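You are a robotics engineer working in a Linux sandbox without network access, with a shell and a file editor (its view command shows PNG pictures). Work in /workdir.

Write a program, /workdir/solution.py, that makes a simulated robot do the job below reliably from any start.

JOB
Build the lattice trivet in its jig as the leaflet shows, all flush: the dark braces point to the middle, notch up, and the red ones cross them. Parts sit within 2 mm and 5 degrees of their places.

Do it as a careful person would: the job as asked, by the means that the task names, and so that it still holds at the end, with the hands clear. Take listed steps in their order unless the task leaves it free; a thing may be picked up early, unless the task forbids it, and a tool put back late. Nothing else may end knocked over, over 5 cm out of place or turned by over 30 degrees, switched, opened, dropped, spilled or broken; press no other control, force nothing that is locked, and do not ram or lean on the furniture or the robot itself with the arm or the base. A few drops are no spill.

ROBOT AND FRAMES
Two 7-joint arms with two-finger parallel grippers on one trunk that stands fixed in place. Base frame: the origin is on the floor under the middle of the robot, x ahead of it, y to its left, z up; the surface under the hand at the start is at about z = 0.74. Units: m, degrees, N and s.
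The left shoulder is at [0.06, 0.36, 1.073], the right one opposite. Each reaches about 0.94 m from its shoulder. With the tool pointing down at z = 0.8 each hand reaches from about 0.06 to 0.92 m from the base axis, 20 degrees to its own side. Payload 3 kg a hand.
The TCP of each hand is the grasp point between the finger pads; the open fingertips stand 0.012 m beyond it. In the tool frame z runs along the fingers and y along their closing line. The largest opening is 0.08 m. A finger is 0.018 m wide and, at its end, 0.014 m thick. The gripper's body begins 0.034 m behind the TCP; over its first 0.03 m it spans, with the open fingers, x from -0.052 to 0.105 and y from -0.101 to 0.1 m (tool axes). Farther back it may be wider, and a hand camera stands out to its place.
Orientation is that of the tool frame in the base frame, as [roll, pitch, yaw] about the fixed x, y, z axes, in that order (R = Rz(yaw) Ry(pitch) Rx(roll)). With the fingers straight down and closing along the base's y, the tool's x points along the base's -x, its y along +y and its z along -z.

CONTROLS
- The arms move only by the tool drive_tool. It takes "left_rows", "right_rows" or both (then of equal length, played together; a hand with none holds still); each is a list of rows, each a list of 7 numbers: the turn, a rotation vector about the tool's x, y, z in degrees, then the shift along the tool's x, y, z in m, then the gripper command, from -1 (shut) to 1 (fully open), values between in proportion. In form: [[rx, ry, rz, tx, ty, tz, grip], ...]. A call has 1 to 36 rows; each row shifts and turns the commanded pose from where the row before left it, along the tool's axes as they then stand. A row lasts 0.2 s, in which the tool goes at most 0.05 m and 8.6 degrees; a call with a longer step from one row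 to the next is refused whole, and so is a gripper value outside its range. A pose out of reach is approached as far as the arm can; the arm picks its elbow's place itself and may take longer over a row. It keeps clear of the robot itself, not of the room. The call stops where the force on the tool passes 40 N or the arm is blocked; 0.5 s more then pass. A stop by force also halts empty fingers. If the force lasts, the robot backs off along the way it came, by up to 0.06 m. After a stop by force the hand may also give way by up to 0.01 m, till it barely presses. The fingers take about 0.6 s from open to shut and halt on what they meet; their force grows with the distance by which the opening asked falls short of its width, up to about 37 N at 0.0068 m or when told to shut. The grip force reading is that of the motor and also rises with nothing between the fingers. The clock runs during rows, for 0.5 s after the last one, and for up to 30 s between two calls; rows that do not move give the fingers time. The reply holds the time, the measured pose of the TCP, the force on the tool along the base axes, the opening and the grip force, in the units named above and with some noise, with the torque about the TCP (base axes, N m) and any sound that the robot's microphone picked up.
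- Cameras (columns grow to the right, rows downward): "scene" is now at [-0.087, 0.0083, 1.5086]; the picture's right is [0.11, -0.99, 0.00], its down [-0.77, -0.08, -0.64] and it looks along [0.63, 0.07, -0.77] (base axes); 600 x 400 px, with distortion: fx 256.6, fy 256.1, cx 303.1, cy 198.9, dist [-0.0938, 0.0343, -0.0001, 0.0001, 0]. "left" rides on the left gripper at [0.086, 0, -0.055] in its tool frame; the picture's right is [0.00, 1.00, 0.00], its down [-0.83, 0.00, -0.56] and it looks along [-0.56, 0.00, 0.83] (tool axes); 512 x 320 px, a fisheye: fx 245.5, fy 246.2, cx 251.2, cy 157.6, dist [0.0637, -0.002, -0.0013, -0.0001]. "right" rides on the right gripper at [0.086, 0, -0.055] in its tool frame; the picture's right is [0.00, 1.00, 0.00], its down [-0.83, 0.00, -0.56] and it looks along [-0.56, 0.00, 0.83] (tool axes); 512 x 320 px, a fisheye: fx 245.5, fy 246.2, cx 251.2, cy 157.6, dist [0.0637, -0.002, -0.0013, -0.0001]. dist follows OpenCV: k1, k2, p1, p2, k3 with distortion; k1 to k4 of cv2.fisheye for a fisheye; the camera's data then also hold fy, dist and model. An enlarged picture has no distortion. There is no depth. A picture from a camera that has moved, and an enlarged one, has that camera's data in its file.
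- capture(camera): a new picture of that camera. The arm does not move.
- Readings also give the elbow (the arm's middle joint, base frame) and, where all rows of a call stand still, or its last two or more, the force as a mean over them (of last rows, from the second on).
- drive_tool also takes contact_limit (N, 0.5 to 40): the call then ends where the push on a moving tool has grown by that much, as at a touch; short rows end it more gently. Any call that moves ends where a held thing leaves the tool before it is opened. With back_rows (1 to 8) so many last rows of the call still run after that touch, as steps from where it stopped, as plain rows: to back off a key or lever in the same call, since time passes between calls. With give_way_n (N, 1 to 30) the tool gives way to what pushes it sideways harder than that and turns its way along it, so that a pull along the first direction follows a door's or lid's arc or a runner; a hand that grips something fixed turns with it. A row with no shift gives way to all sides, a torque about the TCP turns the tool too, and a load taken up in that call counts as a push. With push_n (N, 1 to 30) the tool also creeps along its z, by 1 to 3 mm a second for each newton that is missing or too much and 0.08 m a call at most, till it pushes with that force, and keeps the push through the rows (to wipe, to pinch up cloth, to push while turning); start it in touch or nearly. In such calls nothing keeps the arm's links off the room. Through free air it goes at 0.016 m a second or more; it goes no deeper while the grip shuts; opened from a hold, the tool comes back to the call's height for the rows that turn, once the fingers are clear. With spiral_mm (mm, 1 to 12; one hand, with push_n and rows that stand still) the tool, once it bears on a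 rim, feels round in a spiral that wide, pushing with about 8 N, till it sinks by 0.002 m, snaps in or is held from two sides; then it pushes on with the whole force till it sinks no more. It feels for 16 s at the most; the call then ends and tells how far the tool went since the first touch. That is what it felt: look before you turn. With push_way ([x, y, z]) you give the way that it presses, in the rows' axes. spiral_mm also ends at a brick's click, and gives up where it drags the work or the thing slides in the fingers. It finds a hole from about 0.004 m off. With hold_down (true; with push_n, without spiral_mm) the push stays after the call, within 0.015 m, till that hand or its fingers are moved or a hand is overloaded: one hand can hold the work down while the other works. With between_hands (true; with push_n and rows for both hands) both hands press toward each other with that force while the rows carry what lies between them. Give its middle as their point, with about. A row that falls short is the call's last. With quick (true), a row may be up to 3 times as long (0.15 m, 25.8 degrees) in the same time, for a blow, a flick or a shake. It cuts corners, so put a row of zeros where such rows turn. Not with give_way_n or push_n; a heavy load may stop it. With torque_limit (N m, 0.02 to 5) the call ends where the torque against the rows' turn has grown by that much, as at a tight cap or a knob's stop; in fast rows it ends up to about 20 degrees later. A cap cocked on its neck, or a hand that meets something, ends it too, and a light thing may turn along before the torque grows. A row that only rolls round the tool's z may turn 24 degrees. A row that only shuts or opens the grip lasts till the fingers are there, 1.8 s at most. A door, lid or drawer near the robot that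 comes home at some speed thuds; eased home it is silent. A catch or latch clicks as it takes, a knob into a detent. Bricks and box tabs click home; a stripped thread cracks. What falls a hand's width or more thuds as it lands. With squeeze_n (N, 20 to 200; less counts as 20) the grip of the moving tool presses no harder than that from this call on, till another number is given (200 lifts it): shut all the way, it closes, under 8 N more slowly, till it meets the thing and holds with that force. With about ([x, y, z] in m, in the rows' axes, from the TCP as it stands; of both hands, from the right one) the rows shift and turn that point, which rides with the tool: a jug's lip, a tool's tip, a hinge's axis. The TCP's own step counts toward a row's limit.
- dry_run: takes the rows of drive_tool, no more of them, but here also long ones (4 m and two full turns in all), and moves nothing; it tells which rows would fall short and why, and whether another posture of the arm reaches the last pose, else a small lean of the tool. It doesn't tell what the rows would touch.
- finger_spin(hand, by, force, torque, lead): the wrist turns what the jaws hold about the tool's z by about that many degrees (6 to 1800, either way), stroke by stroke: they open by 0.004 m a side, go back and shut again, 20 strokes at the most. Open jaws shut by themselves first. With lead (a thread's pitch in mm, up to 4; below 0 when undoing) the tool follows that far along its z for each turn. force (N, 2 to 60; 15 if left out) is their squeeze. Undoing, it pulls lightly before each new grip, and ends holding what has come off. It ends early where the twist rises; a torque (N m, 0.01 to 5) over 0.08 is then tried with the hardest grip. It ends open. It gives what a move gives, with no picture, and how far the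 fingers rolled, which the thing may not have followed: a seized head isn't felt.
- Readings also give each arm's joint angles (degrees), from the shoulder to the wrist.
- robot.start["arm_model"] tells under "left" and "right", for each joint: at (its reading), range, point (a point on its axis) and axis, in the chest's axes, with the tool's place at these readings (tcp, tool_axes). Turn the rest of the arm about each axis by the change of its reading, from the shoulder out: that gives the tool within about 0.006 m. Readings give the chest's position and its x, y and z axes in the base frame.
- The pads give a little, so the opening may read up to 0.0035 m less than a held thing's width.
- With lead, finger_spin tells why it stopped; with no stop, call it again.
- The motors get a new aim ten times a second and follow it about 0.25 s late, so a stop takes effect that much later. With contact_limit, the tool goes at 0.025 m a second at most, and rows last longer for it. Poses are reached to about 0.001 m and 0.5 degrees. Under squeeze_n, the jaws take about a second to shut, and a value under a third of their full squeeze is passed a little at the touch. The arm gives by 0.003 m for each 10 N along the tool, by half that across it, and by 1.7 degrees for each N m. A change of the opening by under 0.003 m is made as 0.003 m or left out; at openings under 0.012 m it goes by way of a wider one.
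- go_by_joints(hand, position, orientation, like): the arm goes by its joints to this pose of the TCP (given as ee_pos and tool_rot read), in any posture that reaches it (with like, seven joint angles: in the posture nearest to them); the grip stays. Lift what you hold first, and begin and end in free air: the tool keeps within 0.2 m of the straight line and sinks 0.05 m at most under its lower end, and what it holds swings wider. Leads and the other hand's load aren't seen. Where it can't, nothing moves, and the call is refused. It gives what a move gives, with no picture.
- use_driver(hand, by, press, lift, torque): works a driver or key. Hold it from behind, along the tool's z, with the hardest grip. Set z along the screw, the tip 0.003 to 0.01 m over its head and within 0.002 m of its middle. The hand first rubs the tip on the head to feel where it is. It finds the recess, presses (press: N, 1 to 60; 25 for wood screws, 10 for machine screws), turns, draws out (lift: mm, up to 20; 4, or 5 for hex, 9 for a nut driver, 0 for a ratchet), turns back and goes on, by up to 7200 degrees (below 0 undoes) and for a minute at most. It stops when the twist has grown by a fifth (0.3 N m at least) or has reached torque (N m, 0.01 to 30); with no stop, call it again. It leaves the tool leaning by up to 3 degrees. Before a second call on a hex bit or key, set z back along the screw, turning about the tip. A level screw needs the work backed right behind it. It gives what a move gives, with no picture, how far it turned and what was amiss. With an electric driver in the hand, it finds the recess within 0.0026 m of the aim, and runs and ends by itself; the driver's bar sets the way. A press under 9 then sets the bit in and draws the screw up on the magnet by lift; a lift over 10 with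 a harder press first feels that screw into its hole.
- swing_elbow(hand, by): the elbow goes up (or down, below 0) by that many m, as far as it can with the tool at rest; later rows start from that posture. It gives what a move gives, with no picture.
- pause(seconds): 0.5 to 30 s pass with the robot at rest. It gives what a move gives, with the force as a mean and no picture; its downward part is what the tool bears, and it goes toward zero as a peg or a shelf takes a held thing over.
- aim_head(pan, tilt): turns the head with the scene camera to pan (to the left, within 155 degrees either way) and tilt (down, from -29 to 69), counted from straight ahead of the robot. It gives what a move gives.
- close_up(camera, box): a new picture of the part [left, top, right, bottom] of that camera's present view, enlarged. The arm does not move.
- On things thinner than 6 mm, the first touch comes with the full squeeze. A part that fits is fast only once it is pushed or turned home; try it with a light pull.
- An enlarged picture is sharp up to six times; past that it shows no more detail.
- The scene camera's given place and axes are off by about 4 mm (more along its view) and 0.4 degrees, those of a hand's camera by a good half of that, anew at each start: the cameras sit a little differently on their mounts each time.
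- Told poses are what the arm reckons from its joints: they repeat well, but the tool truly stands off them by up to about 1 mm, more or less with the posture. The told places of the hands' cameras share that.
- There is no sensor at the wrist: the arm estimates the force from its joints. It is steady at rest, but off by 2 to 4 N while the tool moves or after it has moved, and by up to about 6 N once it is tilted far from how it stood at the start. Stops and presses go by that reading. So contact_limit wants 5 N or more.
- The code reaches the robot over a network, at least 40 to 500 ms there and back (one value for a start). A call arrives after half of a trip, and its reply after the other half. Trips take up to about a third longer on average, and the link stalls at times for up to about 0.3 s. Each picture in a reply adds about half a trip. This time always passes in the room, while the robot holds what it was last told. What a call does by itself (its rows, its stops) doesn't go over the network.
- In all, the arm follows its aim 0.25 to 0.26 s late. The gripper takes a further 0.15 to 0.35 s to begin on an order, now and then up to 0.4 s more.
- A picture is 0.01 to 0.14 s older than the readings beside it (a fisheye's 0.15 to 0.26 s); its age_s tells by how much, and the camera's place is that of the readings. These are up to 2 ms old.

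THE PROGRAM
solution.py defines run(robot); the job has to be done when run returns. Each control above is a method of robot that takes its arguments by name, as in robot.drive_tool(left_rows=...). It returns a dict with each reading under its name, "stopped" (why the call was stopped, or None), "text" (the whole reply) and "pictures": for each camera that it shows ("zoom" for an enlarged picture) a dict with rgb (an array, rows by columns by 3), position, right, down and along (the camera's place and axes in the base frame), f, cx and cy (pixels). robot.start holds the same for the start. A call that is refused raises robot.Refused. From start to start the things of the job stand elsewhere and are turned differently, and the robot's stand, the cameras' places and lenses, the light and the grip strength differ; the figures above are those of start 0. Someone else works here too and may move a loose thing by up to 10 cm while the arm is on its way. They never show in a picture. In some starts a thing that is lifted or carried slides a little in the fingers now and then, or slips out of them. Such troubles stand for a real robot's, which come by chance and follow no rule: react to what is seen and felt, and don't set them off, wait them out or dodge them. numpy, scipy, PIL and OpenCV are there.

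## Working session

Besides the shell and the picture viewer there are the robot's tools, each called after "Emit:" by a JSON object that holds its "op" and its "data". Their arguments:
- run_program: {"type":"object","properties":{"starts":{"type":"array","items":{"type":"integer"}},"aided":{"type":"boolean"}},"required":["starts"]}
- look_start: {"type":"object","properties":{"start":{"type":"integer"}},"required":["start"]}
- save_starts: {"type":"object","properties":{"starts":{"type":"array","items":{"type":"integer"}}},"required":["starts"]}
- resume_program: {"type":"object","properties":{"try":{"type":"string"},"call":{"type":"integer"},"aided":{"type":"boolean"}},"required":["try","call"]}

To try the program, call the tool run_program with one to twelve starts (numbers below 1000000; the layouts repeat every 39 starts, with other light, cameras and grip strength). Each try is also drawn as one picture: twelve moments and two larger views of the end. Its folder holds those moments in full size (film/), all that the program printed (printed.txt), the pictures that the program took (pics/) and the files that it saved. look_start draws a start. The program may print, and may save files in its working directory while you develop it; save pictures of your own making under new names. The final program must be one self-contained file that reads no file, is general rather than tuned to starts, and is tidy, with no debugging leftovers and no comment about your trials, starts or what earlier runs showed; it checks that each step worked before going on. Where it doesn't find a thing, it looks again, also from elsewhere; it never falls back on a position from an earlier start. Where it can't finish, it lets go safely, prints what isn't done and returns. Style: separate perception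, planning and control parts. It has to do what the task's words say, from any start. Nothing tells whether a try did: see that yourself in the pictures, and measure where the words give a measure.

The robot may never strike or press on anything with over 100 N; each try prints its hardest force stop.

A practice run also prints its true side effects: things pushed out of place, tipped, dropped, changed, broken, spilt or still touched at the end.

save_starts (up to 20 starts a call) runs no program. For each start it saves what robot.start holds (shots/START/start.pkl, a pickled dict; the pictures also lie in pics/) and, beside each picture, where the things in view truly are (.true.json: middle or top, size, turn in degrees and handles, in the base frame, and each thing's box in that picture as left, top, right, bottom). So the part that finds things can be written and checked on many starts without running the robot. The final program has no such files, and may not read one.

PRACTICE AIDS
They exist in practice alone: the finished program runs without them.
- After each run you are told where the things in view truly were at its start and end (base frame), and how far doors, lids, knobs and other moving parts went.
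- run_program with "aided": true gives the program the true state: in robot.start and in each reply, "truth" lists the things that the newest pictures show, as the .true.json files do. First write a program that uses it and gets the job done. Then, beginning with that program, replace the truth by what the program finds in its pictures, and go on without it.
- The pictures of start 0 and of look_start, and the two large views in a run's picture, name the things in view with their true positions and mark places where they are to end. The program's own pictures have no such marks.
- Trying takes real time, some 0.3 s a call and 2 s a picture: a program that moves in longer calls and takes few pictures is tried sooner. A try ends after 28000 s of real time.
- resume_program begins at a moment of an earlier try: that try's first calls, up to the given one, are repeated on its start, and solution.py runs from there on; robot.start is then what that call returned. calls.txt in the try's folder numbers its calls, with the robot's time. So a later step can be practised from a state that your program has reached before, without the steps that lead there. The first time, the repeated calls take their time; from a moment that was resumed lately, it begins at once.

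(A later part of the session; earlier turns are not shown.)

```bash
cd /workdir; cat src/b_vision.py src/c_finding.py
```

```text
# ------------------------------------------------------------------------------------------------
# Perception: fitting models to the edges in pictures
# ------------------------------------------------------------------------------------------------

# Colours are compared as tones: log brightness and two weighted log colour ratios.
TONE = np.array([[1 / 3, 1 / 3, 1 / 3], [2.0, -2.0, 0.0], [1.0, 1.0, -2.0]]).T
BLACK_LEVEL = 8.0
COLOURS = {"table": (85, 85, 87), "pale": (165, 150, 115), "rail": (165, 120, 80), "blue": (80, 105, 130),
           "dark": (72, 46, 34), "red": (130, 42, 42), "paper": (195, 193, 195), None: (np.nan,) * 3}
TONES = {name: np.log(np.add(rgb, BLACK_LEVEL) / np.add(COLOURS["table"], BLACK_LEVEL)) @ TONE
         for name, rgb in COLOURS.items()}
SIDE_SHADE = -0.6


def lookup(image, pixels, outside=0.0):
    flat = pixels.reshape(-1, 2).astype(np.float32)
    table = np.resize(flat, (len(flat) // 1024 + 1, 1024, 2))
    values = cv2.remap(image, table, None, cv2.INTER_LINEAR, borderValue=(outside,) * 4)
    return values.reshape(-1, *image.shape[2:])[:len(flat)].reshape(pixels.shape[:-1] + image.shape[2:])


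def camera_pose(picture):
    pose = shift(*picture["position"])
    axes = np.array([picture["right"], picture["down"], picture["along"]]).T
    pose[:3, :3] = Rotation.from_matrix(axes).as_matrix()
    return pose


class View:
    """An enlarged picture, the frame of its camera and what is known to block its sight."""

    def __init__(self, picture, camera, blockers=()):
        self.rgb = picture["rgb"].astype(np.float32) + BLACK_LEVEL
        self.focal, self.centre = picture["f"], np.array([picture["cx"], picture["cy"]])
        self.camera, self.blockers = camera, list(blockers)
        self._tones = {}

    def project(self, points):
        local = apply(inv(self.camera.pose), points)
        return self.focal * local[..., :2] / np.maximum(local[..., 2:], 1e-3) + self.centre

    def shows(self, pixels, margin=0):
        size = np.array(self.rgb.shape[1::-1])
        return ((pixels >= margin) & (pixels <= size - 1 - margin)).all(-1)

    def tones(self, blur):
        if blur not in self._tones:
            self._tones[blur] = (np.log(cv2.GaussianBlur(self.rgb, (0, 0), blur)) @ TONE).astype(np.float32)
        return self._tones[blur]

    def render(self, pixels, bodies):
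        """The depth and the tone that the bodies, on a grey table, would have at these pixels."""
        depth, tone = np.full(len(pixels), np.inf), np.zeros((len(pixels), 3))
        rays = np.c_[(pixels - self.centre) / self.focal, np.ones(len(pixels))]
        for body in bodies + self.blockers:
            solid, seen_from = body.solid, inv(body.pose) @ self.camera.pose
            origin, ways = seen_from[:3, 3], rays @ seen_from[:3, :3].T + 1e-12
            walls = (np.array([solid.low, solid.high])[:, None] - origin) / ways
            near = np.flatnonzero(walls.min(0).max(1) <= walls.max(0).min(1))
            slope = np.einsum("nk,pqk->npq", ways[near], solid.planes[..., :3])
            reach = -(solid.planes[..., :3] @ origin + solid.planes[..., 3]) / slope
            entries = np.where(slope < 0, reach, -np.inf)
            entry, leave = entries.max(2), np.where(slope > 0, reach, np.inf).min(2)
            entry[(entry > leave) | (entry < 0)] = np.inf
            hit = np.flatnonzero(entry.min(1) < depth[near])
            piece = entry[hit].argmin(1)
            upward = solid.planes[piece, entries[hit, piece].argmax(1), :3] @ body.pose[2, :3]
            depth[near[hit]] = entry[hit, piece]
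            tone[near[hit]] = np.array([TONES[material] for material in solid.materials])[piece]
            tone[near[hit], 0] += SIDE_SHADE * (1 - np.maximum(upward, 0))
        return depth, tone


class Outline:
    """Points on those edges of a body that a view should show, with the change of tone across."""

    def __init__(self, view, body, bodies, spacing=5):
        self.view, self.body = view, body
        edges = body.solid.edges
        ahead = apply(inv(view.camera.pose) @ body.pose, edges)[..., 2]
        size = norm(edges[:, 1] - edges[:, 0], axis=1) * view.focal / np.maximum(ahead.mean(1), 0.05)
        counts = np.ceil(size / spacing).astype(int)
        edge = np.repeat(np.arange(len(edges)), counts)
        share = np.concatenate([(np.arange(count) + 0.5) / count for count in counts])
        along = edges[edge, 1] - edges[edge, 0]
        points = edges[edge, 0] + share[:, None] * along
        pixels = view.project(apply(body.pose, points))
        tangent = view.project(apply(body.pose, points + along * 1e-3)) - pixels
        across = tangent[:, ::-1] * [1, -1] / (norm(tangent, axis=1, keepdims=True) + 1e-12)
        inside = np.flatnonzero(view.shows(pixels, 6) & (norm(tangent, axis=1) > 3e-3))
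        probes = pixels[inside] + np.multiply.outer([-2.5, -0.5, 0.5, 2.5], across[inside])
        depth, tone = view.render(probes.reshape(-1, 2), bodies)
        depth, tone = depth.reshape(4, -1), tone.reshape(4, -1, 3)
        own_depth = apply(inv(view.camera.pose) @ body.pose, points[inside])[:, 2]
        change = tone[2] - tone[1]
        clear = ((depth[1:3].min(0) > own_depth * (1 - 3 / view.focal)) & (norm(change, axis=1) > 0.3)
                 & (norm(tone[0] - tone[1], axis=1) < 0.2) & (norm(tone[3] - tone[2], axis=1) < 0.2))
        keep = inside[clear]
        self.points, self.across = points[keep], across[keep]
        self.short = norm(along[keep], axis=1) < 18 * MM
        self.change = change[clear] / norm(change[clear], axis=1, keepdims=True)
        # Points on one edge share their errors, so a long edge counts less than its length.
        self.weight = 1 / np.sqrt(1 + np.bincount(edge[keep], minlength=len(edges))[edge[keep]] / 3)

    def pixels(self):
        return self.view.project(apply(self.body.pose, self.points))

    def measure(self, reach):
        """For each point, how many pixels away the matching edge lies, and how clear that is (0 to 1)."""
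        offsets = span(reach + 3.5, 0.5)
        line = self.pixels()[:, None] + offsets[:, None] * self.across[:, None]
        along = (self.across[:, ::-1] * [1, -1])[:, None]
        profile = sum(lookup(self.view.rgb, line + k * along, 90.0) for k in (-1.5, 0, 1.5))
        slope = ndimage.gaussian_filter1d(profile, 2.0, axis=1, order=1) * 2
        slope /= ndimage.uniform_filter1d(profile, 41, axis=1, mode="nearest")
        match = np.einsum("nok,nk->no", slope @ TONE, self.change)
        before, middle, after = match[:, 5:-7], match[:, 6:-6], match[:, 7:-5]
        clarity = np.clip((middle - 0.015) / 0.05, 0, 1) * (middle >= before) * (middle > after)
        nearness = np.exp(-0.5 * (offsets[6:-6] / reach) ** 2)
        best = np.arange(len(match)), (clarity * np.sqrt(np.abs(middle)) * nearness).argmax(1)
        bend = np.minimum(before[best] - 2 * middle[best] + after[best], -1e-9)
        fraction = np.clip(0.5 * (before[best] - after[best]) / bend, -1, 1)
        return offsets[6:-6][best[1]] + 0.5 * fraction, clarity[best]

    def agreement(self):
        """The share of the outline that the picture bears out, and the same for its short edges alone."""
        if len(self.points) < 6:
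            return 0.0, 0.0
        offset, clarity = self.measure(2.0)
        borne_out = np.minimum(2 * clarity, 1) * np.exp(-(offset / 1.3) ** 2)
        short = self.weight * self.short
        return np.average(borne_out, weights=self.weight), (borne_out @ short + 3) / (short.sum() + 6)

    def slopes(self, frame):
        """How many pixels each point moves across its edge for each mm and degree of a frame."""
        view = self.view
        sign = int(self.body.rides_on(frame)) - int(view.camera.rides_on(frame))
        to_camera = inv(view.camera.pose) @ frame.pose
        local = apply(inv(frame.pose) @ self.body.pose, self.points)
        seen = apply(to_camera, local)
        way = np.c_[self.across, -(self.across * seen[:, :2]).sum(1) / seen[:, 2]] * view.focal / seen[:, 2:]
        way = way @ to_camera[:3, :3]
        return sign * np.c_[way * MM, np.radians(np.cross(local, way))]


def search(view, body, bodies, frame, steps, blur=1.5):
    """Moves the frame that a body rides on by that one of the steps which suits the picture best."""
    outline = Outline(view, body, bodies, spacing=8)
    if len(outline.points) < 6:
        return
    tones = view.tones(blur)
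    pixels = view.project(apply(frame.pose @ twist(steps) @ inv(frame.pose) @ body.pose, outline.points))
    rise = lookup(tones, pixels + blur * outline.across) - lookup(tones, pixels - blur * outline.across)
    match = np.einsum("snk,nk->sn", rise, outline.change) * view.shows(pixels, 2 * blur)
    frame.local = frame.local @ twist(steps[(np.tanh(match / 0.3) @ outline.weight).argmax()])


def fit(views, targets, bodies, doubts, reaches=(5, 3, 2)):
    """Adjusts frames until the edges of the targets lie on those in the views.

    doubts gives, for each frame that may move, how far it may be off: three lengths in mm and three
    angles. A tuple of frames moves as one. Edges are sought within each of the reaches (pixels) in turn.
    """
    groups = [key if isinstance(key, tuple) else (key,) for key in doubts]
    starts = {frame: frame.local for group in groups for frame in group}
    scale = np.concatenate([np.asarray(doubt, float) for doubt in doubts.values()])
    state = np.zeros(len(scale))
    for reach in reaches:
        outlines = [Outline(view, target, bodies) for view in views for target in targets]
        outlines = [outline for outline in outlines if len(outline.points)]
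        if not outlines:
            return
        offset, clarity = np.hstack([outline.measure(reach) for outline in outlines])
        slopes = np.block([[sum(map(outline.slopes, group)) for group in groups] for outline in outlines]) * scale
        weight = clarity * np.concatenate([outline.weight for outline in outlines]) / 0.5 ** 2
        step = np.zeros(len(scale))
        for width in np.geomspace(2 * reach, reach / 2, 8):
            weighted = slopes.T * weight / (1 + ((offset - slopes @ step) / width) ** 2) ** 2
            step = np.linalg.solve(weighted @ slopes + np.eye(len(scale)), weighted @ offset - state)
        state += step
        for group, change in zip(groups, (state * scale).reshape(-1, 6)):
            for frame in group:
                frame.local = starts[frame] @ twist(change)


def support(view, body, bodies):
    return Outline(view, body, bodies).agreement()[0]


# ------------------------------------------------------------------------------------------------
# Perception: finding things on the table
# ------------------------------------------------------------------------------------------------

class Overhead:
    """A picture redrawn from above, as if all that it shows lay at one height."""

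    def __init__(self, view, origin, half_size, cell):
        self.view, self.origin, self.cell = view, origin, cell
        self.points = grid(span(half_size[0], cell), span(half_size[1], cell), 0)
        self.shape = len(span(half_size[0], cell)), len(span(half_size[1], cell))
        self.pixels = view.project(apply(origin, self.points))
        self.known = view.shows(self.pixels).reshape(self.shape)
        tones = lookup(view.tones(0.7), self.pixels).reshape(*self.shape, 3)
        self.tones = tones - self._table_tone(tones)

    def _table_tone(self, tones):
        """The tone of the bare table at each cell; light and lens tint it unevenly."""
        grey = self.known & (norm(tones[..., 1:], axis=2) < 0.6)
        table = np.median(tones[grey], axis=0) if grey.any() else np.zeros(3)
        for tolerance in (0.3, 0.2):
            bare = (self.known & (norm(tones - table, axis=2) < tolerance)).astype(np.float32)[..., None]
            sums = cv2.blur(np.dstack([tones * bare, bare]), (round(0.15 / self.cell),) * 2)
            table = (sums[..., :3] + 0.02 * table) / (sums[..., 3:] + 0.02)
        return table

    def hide(self, bodies):
        """Leaves out the cells that show one of these bodies."""
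        cover = np.zeros(self.view.rgb.shape[:2], np.uint8)
        for body in bodies:
            for corners in body.solid.corners:
                outline = cv2.convexHull(self.view.project(apply(body.pose, corners)).round().astype(np.int32))
                cv2.fillConvexPoly(cover, outline, 1)
        self.known &= lookup(cv2.dilate(cover, np.ones((3, 3))), self.pixels).reshape(self.shape) == 0

    def likeness(self, material):
        """From 0 to 1, how much each cell has the colour of a material."""
        light, hue = self.tones[..., 0], self.tones[..., 1:]
        if material == "paper":
            alike = np.clip(light / 0.3, 0, 1) * np.exp(-(norm(hue, axis=2) / 0.35) ** 2)
        else:
            own = TONES[material]
            amount = hue @ own[1:] / (own[1:] @ own[1:])
            stray = norm(hue - amount[..., None] * own[1:], axis=2)
            alike = np.clip(2 * amount - 0.3, 0, 1) * np.exp(-(stray / (0.15 + 0.3 * norm(hue, axis=2))) ** 2)
            alike *= np.clip(2.5 - 3 * np.abs(light - own[0] - SIDE_SHADE / 3), 0, 1)
        return (alike * self.known).astype(np.float32)

    def match(self, patches, yaws):
        """The best score and yaw at each cell for a pattern of (material, weight, middle, size) patches."""
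        layers = {material: self.likeness(material) for material in {patch[0] for patch in patches}}
        steps = span(max(norm(np.abs(middle) + np.divide(size, 2)) for _, _, middle, size in patches), self.cell)
        offsets = grid(steps, steps, 0)
        best, best_yaw = np.full(self.shape, -np.inf), np.zeros(self.shape)
        for yaw in yaws:
            local, kernels = apply(turn(yaw=-yaw), offsets)[:, :2], dict.fromkeys(layers, 0)
            for material, weight, middle, size in patches:
                inside = np.clip((np.divide(size, 2) - np.abs(local - middle)) / self.cell + 0.5, 0, 1).prod(1)
                kernels[material] += weight * inside.reshape(len(steps), -1) / inside.sum()
            score = sum(cv2.filter2D(layers[material], -1, kernel, borderType=cv2.BORDER_CONSTANT)
                        for material, kernel in kernels.items())
            best_yaw[score > best] = yaw
            best = np.maximum(best, score)
        return best.ravel(), best_yaw.ravel()

    def pose_at(self, index, yaw):
        return self.origin @ shift(*self.points[index]) @ turn(yaw=yaw)


def stitch(pictures):
    """One picture out of enlarged tiles that a camera took without moving."""
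    focal = np.mean([picture["f"] for picture in pictures])
    corners = np.vstack([(np.array([(0, 0), picture["rgb"].shape[1::-1]]) - [picture["cx"], picture["cy"]])
                         * focal / picture["f"] for picture in pictures])
    centre, size = -corners.min(0), np.ptp(corners, axis=0).astype(int)
    total = np.zeros((size[1], size[0], 4), np.float32)
    for picture in pictures:
        rows, columns = picture["rgb"].shape[:2]
        feather = np.outer(np.bartlett(rows), np.bartlett(columns))[..., None] ** 2
        zoom = focal / picture["f"]
        warp = np.c_[np.eye(2) * zoom, centre - zoom * np.array([picture["cx"], picture["cy"]])]
        total += cv2.warpAffine(np.dstack([picture["rgb"] * feather, feather]), warp, tuple(size))
    rgb = np.where(total[..., 3:] > 0, total[..., :3] / np.maximum(total[..., 3:], 1e-20), 90)
    return dict(pictures[0], rgb=rgb, f=focal, cx=centre[0], cy=centre[1])


def level(across, yaw, height=0.0, tilt=0.0):
    """The doubt about a thing that stands on a level surface."""
    return across, across, height, tilt, tilt, yaw


def find_jig(view, table_height):
    overhead = Overhead(view, shift(0.65, 0, table_height + BASE_HEIGHT * MM), (0.35, 0.5), 4 * MM)
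    patches = [("blue", 0.5, (0, 0), (0.24, 0.2))] + [("rail", 0.25, (0, y), (0.24, 0.024)) for y in (-0.116, 0.116)]
    score, yaw = overhead.match(patches, span(90, 3))
    jig = Frame(overhead.pose_at(score.argmax(), yaw[score.argmax()]), solid=JIG)
    search(view, jig, [jig], jig, grid(span(8, 2), span(8, 2), 0, 0, 0, span(3, 1)), blur=3)
    fit([view], [jig], [jig], {jig: level(5, 2, height=3)}, reaches=(8, 5, 3))
    return jig if score.max() > 0.5 and support(view, jig, [jig]) > 0.4 else None


def find_table_edge(view, table, yaw):
    """How far from its origin, in that direction, the wooden band round the table lies."""
    overhead = Overhead(view, table @ turn(yaw=yaw) @ shift(0.5), (0.3, 0.45), 3 * MM)
    warmth = overhead.tones[..., 1:] @ TONES["rail"][1:] * overhead.known
    ridge = np.median(warmth - ndimage.median_filter(warmth, (13, 1)), axis=1)
    return 0.5 + span(0.3, overhead.cell)[(ridge > 0.6 * ridge.max()).argmax()]


def find_leaflet(view, table, jig):
    """The leaflet, found by its lower edge behind the jig."""
    overhead = Overhead(view, table @ shift(0.17), (0.13, 0.45), 3 * MM)
    patches = [("paper", 1, (0.012, 0), (0.024, 0.42)), ("paper", -1, (-0.008, 0), (0.016, 0.42))]
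    patches += [("paper", -0.25, (0.012, y), (0.024, 0.02)) for y in (-0.225, 0.225)]
    score, yaw = overhead.match(patches, span(20, 2))
    leaflet = Frame(overhead.pose_at(score.argmax(), yaw[score.argmax()]), solid=LEAFLET)
    search(view, leaflet, [jig, leaflet], leaflet, grid(span(8, 1), span(16, 1), 0, 0, 0, span(2, 0.5)))
    fit([view], [leaflet], [jig, leaflet], {leaflet: level(4, 1)})
    return leaflet if score.max() > 0.4 else None


class Part(Frame):
    """A bar or a brace."""

    def __init__(self, kind, local, parent=None):
        super().__init__(local, parent, kind.solid)
        self.kind = kind
        self.spine = grid(span(kind.length / 2 - 2 * MM, 4 * MM), 0, 0)

    @property
    def stance(self):
        """How far it is rolled about its length: NOTCH_UP, NOTCH_DOWN or, on a side, 90 or 270."""
        return round(np.degrees(np.arctan2(self.pose[2, 1], self.pose[2, 2])) / 90) % 4 * 90

    @property
    def spot(self):
        """The level frame under its middle, on what it rests on."""
        return self.pose @ inv(resting(self.kind, self.stance))


def standing_height(kind, stance):
    return kind.width if stance % 180 else HEIGHT * MM


def resting(kind, stance):
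    """The pose of a part above the spot that it rests on."""
    return shift(z=standing_height(kind, stance) / 2) @ turn(roll=stance)


def settle(view, kind, spot, others, slack):
    """The part, in the stance that suits the picture best, within slack mm of a spot; and its support."""
    tries = []
    swing = np.degrees(slack * MM / kind.length)
    steps = grid(span(slack, slack / 6), span(slack, slack / 8), 0, 0, 0, span(swing, swing / 4))
    blur = max(1.5, round(slack * MM / 12 * view.focal / norm(spot[:3, 3] - view.camera.pose[:3, 3])))
    for stance in (NOTCH_UP, NOTCH_DOWN, 90, 270):
        foot = Frame(spot)
        part = Part(kind, resting(kind, stance), foot)
        search(view, part, others + [part], foot, steps, blur)
        fit([view], [part], others + [part], {foot: level(2, 2, height=0.5)}, reaches=(2 * blur, 2))
        share, detail = Outline(view, part, others + [part]).agreement()
        tries.append((share + 0.5 * detail + 0.06 * (stance in kind.stances), Part(kind, part.pose), share))
    max(tries, key=lambda attempt: attempt[0])[1].tries = [t[0] for t in tries]
    return max(tries, key=lambda attempt: attempt[0])[1:]


def streaks(overhead, kind):
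    """Spots, the best first, where a streak of a part's colour and length lies."""
    colour, length = kind.colour, kind.length
    patches = [(colour, 1, (0, 0), (length, 0.008))]
    patches += [(colour, -0.2, (0, side * 0.017), (length, 0.006)) for side in (1, -1)]
    patches += [(colour, -0.1, (side * (length / 2 + 0.014), 0), (0.012, 0.008)) for side in (1, -1)]
    score, yaw = overhead.match(patches, np.arange(-90, 90, 0.45 / length))
    while score.max() > 0.25:
        best = score.argmax()
        yield overhead.pose_at(best, yaw[best])
        near = apply(turn(yaw=-yaw[best]), overhead.points - overhead.points[best])
        score[(np.abs(near[:, 0]) < 0.85 * length) & (np.abs(near[:, 1]) < 0.014)] = 0


def find_parts(view, middle, half_size, known):
    """The parts that lie on the table round its point middle, apart from the known bodies."""
    rise = shift(z=12 * MM)
    overhead = Overhead(view, middle @ rise, half_size, 2 * MM)
    overhead.hide(known + view.blockers)
    found = []
    for kind in (RED, BAR, DARK):
        for spot in itertools.islice(streaks(overhead, kind), 16):
            part, share = settle(view, kind, spot @ inv(rise), known + found, 10)
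            inside = (np.abs(apply(inv(middle) @ part.pose, part.spine)[:, :2]) < half_size).all()
            if share > 0.55 and inside and not any(overlap(part, other) for other in found):
                part.support = share
                found.append(part)
        overhead.hide(found)
    return found


def overlap(part, other):
    return (other.solid.distance(apply(inv(other.pose) @ part.pose, part.spine)) < 0).sum() > 2
```

```bash
cd /workdir; cat src/d_planning.py src/e_control.py
```

```text
# ------------------------------------------------------------------------------------------------
# Planning
# ------------------------------------------------------------------------------------------------

# A place is where a part belongs, in the jig's frame. Lowered into it, the part first meets something
# when it is entry above its seat; the fingers hold its top depth deep and let go short above the seat.
Place = namedtuple("Place", "name kind stance pose entry depth short")


def leaflet_steps():
    """The sixteen places, in the order of the leaflet."""
    def place(name, kind, stance, x, y, yaw, entry=HEIGHT, depth=8.0, short=0.0):
        pose = shift(x * MM, y * MM) @ turn(yaw=yaw) @ resting(kind, stance)
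        return Place(name, kind, stance, pose, entry * MM, depth * MM, short * MM)

    corners = list(enumerate(grid((PITCH, -PITCH), (PITCH, -PITCH)), 1))
    return ([place(f"lower bar {n}", BAR, NOTCH_UP, x, 0, 90, entry=RAIL_HEIGHT) for n, x in enumerate(-LINES, 1)]
            + [place(f"upper bar {n}", BAR, NOTCH_DOWN, 0, y, 0) for n, y in enumerate(LINES[[1, 2, 0, 3]], 1)]
            + [place(f"dark brace {n}", DARK, NOTCH_UP, x, y, 45 * np.sign(x * y), depth=9) for n, (x, y) in corners]
            + [place(f"red brace {n}", RED, NOTCH_DOWN, x, y, -45 * np.sign(x * y), depth=6.5, short=8)
               for n, (x, y) in corners])


class Scene:
    """What is known of the table and the things on it."""

    def __init__(self, jig):
        self.jig = jig
        self.lattice = Frame(np.eye(4), jig)
        self.leaflet = self.wall = self.middle = self.half_size = None
        self.loose, self.built = [], []

    @property
    def table(self):
        return self.jig.pose @ shift(z=-BASE_HEIGHT * MM)

    def bodies(self, without=None):
        fixed = [body for body in (self.jig, self.leaflet) if body]
        return fixed + [part for part in self.built + self.loose if part is not without]

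    def clearance(self, poses, points, without=None):
        """How near the points (x, y, z, radius), moved by any of the poses, come to anything; 0.02 m at most."""
        moved = apply(np.reshape(poses, (-1, 4, 4)), points[:, :3]).reshape(-1, 3)
        radii = np.resize(points[:, 3], len(moved))
        least = min(0.02, (moved[:, 2] - radii).min() - self.table[2, 3])
        for body in self.bodies(without) + [self.wall]:
            local = apply(inv(body.pose), moved)
            near = ((local > body.solid.low - 0.025) & (local < body.solid.high + 0.025)).all(1)
            least = (body.solid.distance(local[near]) - radii[near]).min(initial=least)
        return least


SIDES = {"right": -1, "left": 1}
ARM_LENGTH, HAND_LENGTH, WRIST_OFFSET, WRIST_RANGE = 0.7194, 0.207, 0.088, (-209, 119)
CARRY_HEIGHT = (BASE_HEIGHT + HEIGHT + 20) * MM


def shoulder(side):
    return np.array([0.06, 0.36 * SIDES[side], 1.073])


def wrist_state(side, poses):
    """For tool poses, the wrist's distance from the shoulder and the angle of its last joint."""
    tool_x, tool_z = poses[..., :3, 0], poses[..., :3, 2]
    flange = poses[..., :3, 3] - HAND_LENGTH * tool_z - shoulder(side)
    outward = flange - (flange * tool_z).sum(-1, keepdims=True) * tool_z
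    outward /= norm(outward, axis=-1, keepdims=True)
    roll = np.degrees(np.arctan2((np.cross(outward, tool_x) * tool_z).sum(-1), -(outward * tool_x).sum(-1)))
    return norm(flange - WRIST_OFFSET * outward, axis=-1), (SIDES[side] * roll + 225) % 360 - 225


def strain(side, poses):
    """A cost for tool poses near the arm's limits; infinite beyond them."""
    stretch, roll = wrist_state(side, poses)
    spare_length = np.minimum(ARM_LENGTH - stretch, stretch - 0.24)
    spare_roll = np.minimum(roll - WRIST_RANGE[0], WRIST_RANGE[1] - roll)
    cost = 4 * np.maximum(1 - spare_length / 0.025, 0) ** 2 + 3 * np.maximum(1 - spare_roll / 20, 0) ** 2
    return np.where((spare_length > 0.002) & (spare_roll > 3), cost, np.inf)


def hand_points(opening):
    """Points (x, y, z, radius) that cover the hand, in the tool frame."""
    y = opening / MM / 2
    half = np.vstack([
        grid(span(9, 4.5), y + np.array([0, 7, 14]), (FINGERTIP, 6, 0, -7), 0),
        grid(span(10, 10), y + 20, -18, 1), grid(span(10, 10), y + 26, -27, 1),
        grid(span(18, 9), np.linspace(0, 94, 12), -40, 6), grid(span(14, 7), 97, (-44, -52, -65, -80, -95), 7),
        grid((-22, 22), np.linspace(0, 94, 10), (-55, -70), 7), grid((-28, 28), np.linspace(0, 90, 8), -95, 8),
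        grid((-49, -40), (0, 13), (-40, -52, -64, -76), 6), grid((78, 88, 95), (0, 11), (-47, -58), 6),
        grid(102, (0, 11), (-58, -70), 6), grid(span(60, 30), (0, 30, 60), -125, 20)])
    return np.vstack([half, half * [1, -1, 1, 1]]) * MM


def load_points(kind, hold):
    """Points (x, y, z, radius) that cover a part in the hand."""
    spine = apply(hold, grid(span(kind.length / 2 - 4 * MM, 8 * MM), 0, (-5 * MM, 5 * MM)))
    return np.c_[spine, np.full(len(spine), 6 * MM)]


def sweep(side, start, goal):
    """Tool poses from start to goal, each a row from the last, turning the way that the wrist allows."""
    ends = []
    for pose in (start, goal):
        roll, pitch, yaw = Rotation.from_matrix(pose[:3, :3]).as_euler("xyz", degrees=True)
        bearing = np.degrees(np.arctan2(*(pose[:3, 3] - shoulder(side))[1::-1]))
        expected = bearing + 180 + SIDES[side] * wrist_state(side, pose)[1]
        ends.append(np.r_[pose[:3, 3], roll % 360, pitch, yaw + 360 * round((expected - yaw) / 360)])
    change = ends[1] - ends[0]
    count = int(1.6 * max(norm(change[:3]) / 0.048, np.abs(change[3:]).sum() / 8.4)) + 1
    shares = (1 - np.cos(np.linspace(0, np.pi, count + 1)[1:])) / 2
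    return np.array([shift(*step[:3]) @ turn(*step[3:]) for step in ends[0] + shares[:, None] * change])


def route(scene, side, start, goal, points, without=None):
    """Tool poses from start to goal that keep the points clear, or None; it turns well before the leaflet."""
    def drawn_back(pose, limit):
        return shift(min(limit - pose[0, 3], 0)) @ pose

    front = scene.leaflet.pose[0, 3]
    ways = [[]] + [[drawn_back(start, front - gap), drawn_back(goal, front - gap)] for gap in (0.12, 0.2, 0.3)]
    for way in ways:
        stops = [start] + way + [goal]
        path = np.concatenate([sweep(side, a, b) for a, b in zip(stops, stops[1:])])
        needed = min(0.015, scene.clearance([start, goal], points, without) - MM)
        if np.isfinite(strain(side, path)).all() and scene.clearance(path, points, without) > needed:
            return path
    return None


def grip_pose(top, yaw, offset, lean, depth):
    """The tool over a part's spot: its camera toward yaw, its fingertips offset that way and depth below top."""
    tip = shift(offset, 0, top - depth + 9 * MM * abs(np.sin(np.radians(lean))))
    return turn(yaw=yaw) @ tip @ turn(pitch=lean) @ turn(roll=180) @ shift(z=-FINGERTIP * MM)


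# A carry takes a part with the tool at pick (in the frame of its spot) and the fingers opening wide.
# The part then lies at hold in the tool frame, and is brought to the pose goal.
Carry = namedtuple("Carry", "cost side part pick opening width hold goal")


def lifted(pose, height):
    return shift(z=height) @ pose


def crowding(clearance):
    return 3 * max(1 - clearance / 0.006, 0) ** 2 if clearance > 0.0005 else np.inf


def pick_opening(scene, part, tool, width):
    """The best opening with which to come down on a part, and the cost of its nearness to other things."""
    way_down = [lifted(tool, height) for height in (0, 0.01, 0.025, CARRY_HEIGHT)]
    openings = np.unique(np.minimum(width + np.array([0.006, 0.01, 0.016]), 0.08))
    return min((crowding(scene.clearance(way_down, hand_points(opening))), -opening) for opening in openings)


def cheapest(options, extra_cost):
    """The option of the least cost with its extra cost, which is slow to work out, added."""
    best = None
    for option in sorted((option for option in options if np.isfinite(option.cost)), key=lambda each: each.cost):
        if best and option.cost >= best.cost:
            break
        option = extra_cost(option)
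        if np.isfinite(option.cost) and (not best or option.cost < best.cost):
            best = option
    return best


def with_room(scene, carry, short=0.0):
    """The carry with its opening chosen, and the cost of tight spots and of a missing route added."""
    part, pick, drop = carry.part, carry.part.spot @ carry.pick, lifted(carry.goal @ inv(carry.hold), short)
    cost, opening = pick_opening(scene, part, pick, carry.opening)
    if np.isfinite(cost):
        cost += crowding(scene.clearance(drop, hand_points(min(carry.width + 0.006, 0.08)), without=part))
    if np.isfinite(cost):
        points = np.vstack([hand_points(carry.width), load_points(part.kind, carry.hold)])
        above = lifted(drop, scene.table[2, 3] + CARRY_HEIGHT + HEIGHT * MM / 2 - carry.goal[2, 3] - short)
        if route(scene, carry.side, lifted(pick, CARRY_HEIGHT), above, points, without=part) is None:
            cost = np.inf
    return carry._replace(cost=carry.cost + cost, opening=-opening)


def seat_pose(scene, place, flip, roll):
    """A part's pose in its place, rolled a little about the line where it enters."""
    pivot = place.pose @ turn(roll=-place.stance) @ shift(z=place.entry - HEIGHT * MM / 2)
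    return scene.lattice.pose @ pivot @ turn(yaw=flip) @ turn(roll=roll) @ inv(pivot) @ place.pose


def plan_placing(scene, parts, place):
    """The best carry that takes one of the parts straight to its place, or None."""
    kind, options = place.kind, []
    offset = PITCH * MM if kind is BAR else 0.0
    rolls = (0, 3, -3, 6, -6) if place.entry < HEIGHT * MM else (0,)
    for end, lean in grid((0, 180), (0, 7, -7, 14, -14)):
        pick = grip_pose(HEIGHT * MM, end, offset, lean, place.depth)
        hold = inv(pick) @ resting(kind, place.stance)
        for side, flip, roll in itertools.product(SIDES, (0, 180), rolls):
            goal = seat_pose(scene, place, flip, roll)
            cost = (lean / 10) ** 2 + abs(roll) / 3 + strain(side, goal @ inv(hold))
            options += [Carry(cost + strain(side, part.spot @ pick) + 0.5 * norm(part.pose[:3, 3] - shoulder(side)),
                              side, part, pick, kind.width, kind.width, hold, goal) for part in parts]
    return cheapest(options, lambda carry: with_room(scene, carry, place.short))


# ------------------------------------------------------------------------------------------------
# Control: one arm, and the head
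# ------------------------------------------------------------------------------------------------

class Setback(Exception):
    """A step did not go as planned; the table has to be looked at again."""


class Arm:
    """Moves one hand through poses and takes pictures with its camera."""

    FIELD_OF_VIEW = 37

    def __init__(self, robot, side):
        self.robot, self.side = robot, side
        self.reply, self.grip = robot.start, 1.0
        self.aim = shift(*robot.start[f"{side}_ee_pos"])
        self.aim[:3, :3] = Rotation.from_matrix(np.transpose(robot.start["arm_model"][side]["tool_axes"])).as_matrix()
        picture = robot.start["pictures"][side]
        self.told_mount = inv(self.aim) @ camera_pose(picture)
        self.mount = Frame(self.told_mount)
        angle = np.radians(self.FIELD_OF_VIEW)
        radius = picture["f"] * angle * (1 + picture["dist"][0] * angle ** 2)
        self.box = [round(picture[middle] + sign * radius) for sign in (-1, 1) for middle in ("cx", "cy")]
        self.box = np.clip(self.box, 0, picture["rgb"].shape[1::-1] * 2).tolist()
        self.rest = shift(0.28, 0.66 * SIDES[side], 1.0) @ turn(180, 0, 180 + 30 * SIDES[side])

    @property
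    def pose(self):
        return shift(*self.reply[f"{self.side}_ee_pos"]) @ turn(*self.reply[f"{self.side}_tool_rot"])

    @property
    def opening(self):
        return self.reply[f"{self.side}_grip_width"]

    def drive(self, poses, **options):
        """Drives through the poses, a row each; says whether it got to the end without a stop."""
        for first in range(0, len(poses), 36):
            chain = [self.aim, *poses[first:first + 36]]
            steps = [untwist(inv(a) @ b) for a, b in zip(chain, chain[1:])]
            rows = [[*step[3:].tolist(), *(step[:3] * MM).tolist(), self.grip] for step in steps]
            self.reply = self.robot.drive_tool(**{f"{self.side}_rows": rows}, **options)
            if self.reply["stopped"] or "stopped" in self.reply["text"]:
                self.aim = self.pose
                return False
            self.aim = chain[-1]
        return True

    def follow(self, path):
        """Moves along a path through free air."""
        if not self.drive([*path, path[-1]]):
            raise Setback(f"the {self.side} hand was stopped on its way")
        miss = untwist(inv(self.pose) @ path[-1])
        if norm(miss[:3]) > 3 or norm(miss[3:]) > 1.5:
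            self.aim = self.pose
            self.drive(sweep(self.side, self.aim, path[-1]))

    def move(self, goal):
        self.follow(sweep(self.side, self.aim, goal))

    def correct(self, goal, speed=0.004, **options):
        """Goes straight to a nearby goal, making up for how far the tool stands off its aim."""
        step = untwist(inv(self.pose) @ goal)
        count = int(max(norm(step[:3]) * MM / speed, norm(step[3:]) / 3)) + 1
        return self.drive(self.aim @ twist(np.outer(np.arange(1, count + 1) / count, step)), **options)

    def set_opening(self, opening):
        self.grip = float(np.clip(opening / 0.04 - 1, -1, 1))
        self.drive([self.aim])

    def look(self):
        """A view, and the frame of the tool in it; that frame's own pose is the error of the readings."""
        picture = self.robot.close_up(camera=self.side, box=self.box)["pictures"]["zoom"]
        tool = Frame(np.eye(4), Frame(camera_pose(picture) @ inv(self.told_mount)))
        fingers = Frame(np.eye(4), tool, fingers_solid(self.opening))
        return View(picture, Frame(self.mount.local, tool), [fingers]), tool


class Head:
    """Takes a sharp picture of all that the arms can reach."""

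    REACHED = grid((0.26, 1.1), (-0.72, 0.8), 0.74)

    def __init__(self, robot):
        self.robot = robot

    def look(self, pan=0):
        self.robot.aim_head(pan=pan, tilt=48)
        whole = self.robot.capture(camera="scene")["pictures"]["scene"]
        pixels = View(whole, Frame(camera_pose(whole))).project(self.REACHED)
        size = np.array(whole["rgb"].shape[1::-1])
        low, high = np.maximum(pixels.min(0), 0), np.minimum(pixels.max(0), size)
        tile = (high - low) / (3, 2)
        boxes = [np.clip([low + index * tile - 3, low + (index + 1) * tile + 3], 0, size)
                 for index in grid(range(3), range(2))]
        picture = stitch([self.robot.close_up(camera="scene", box=box.round().astype(int).ravel().tolist())
                          ["pictures"]["zoom"] for box in boxes])
        return View(picture, Frame(camera_pose(picture)))
```

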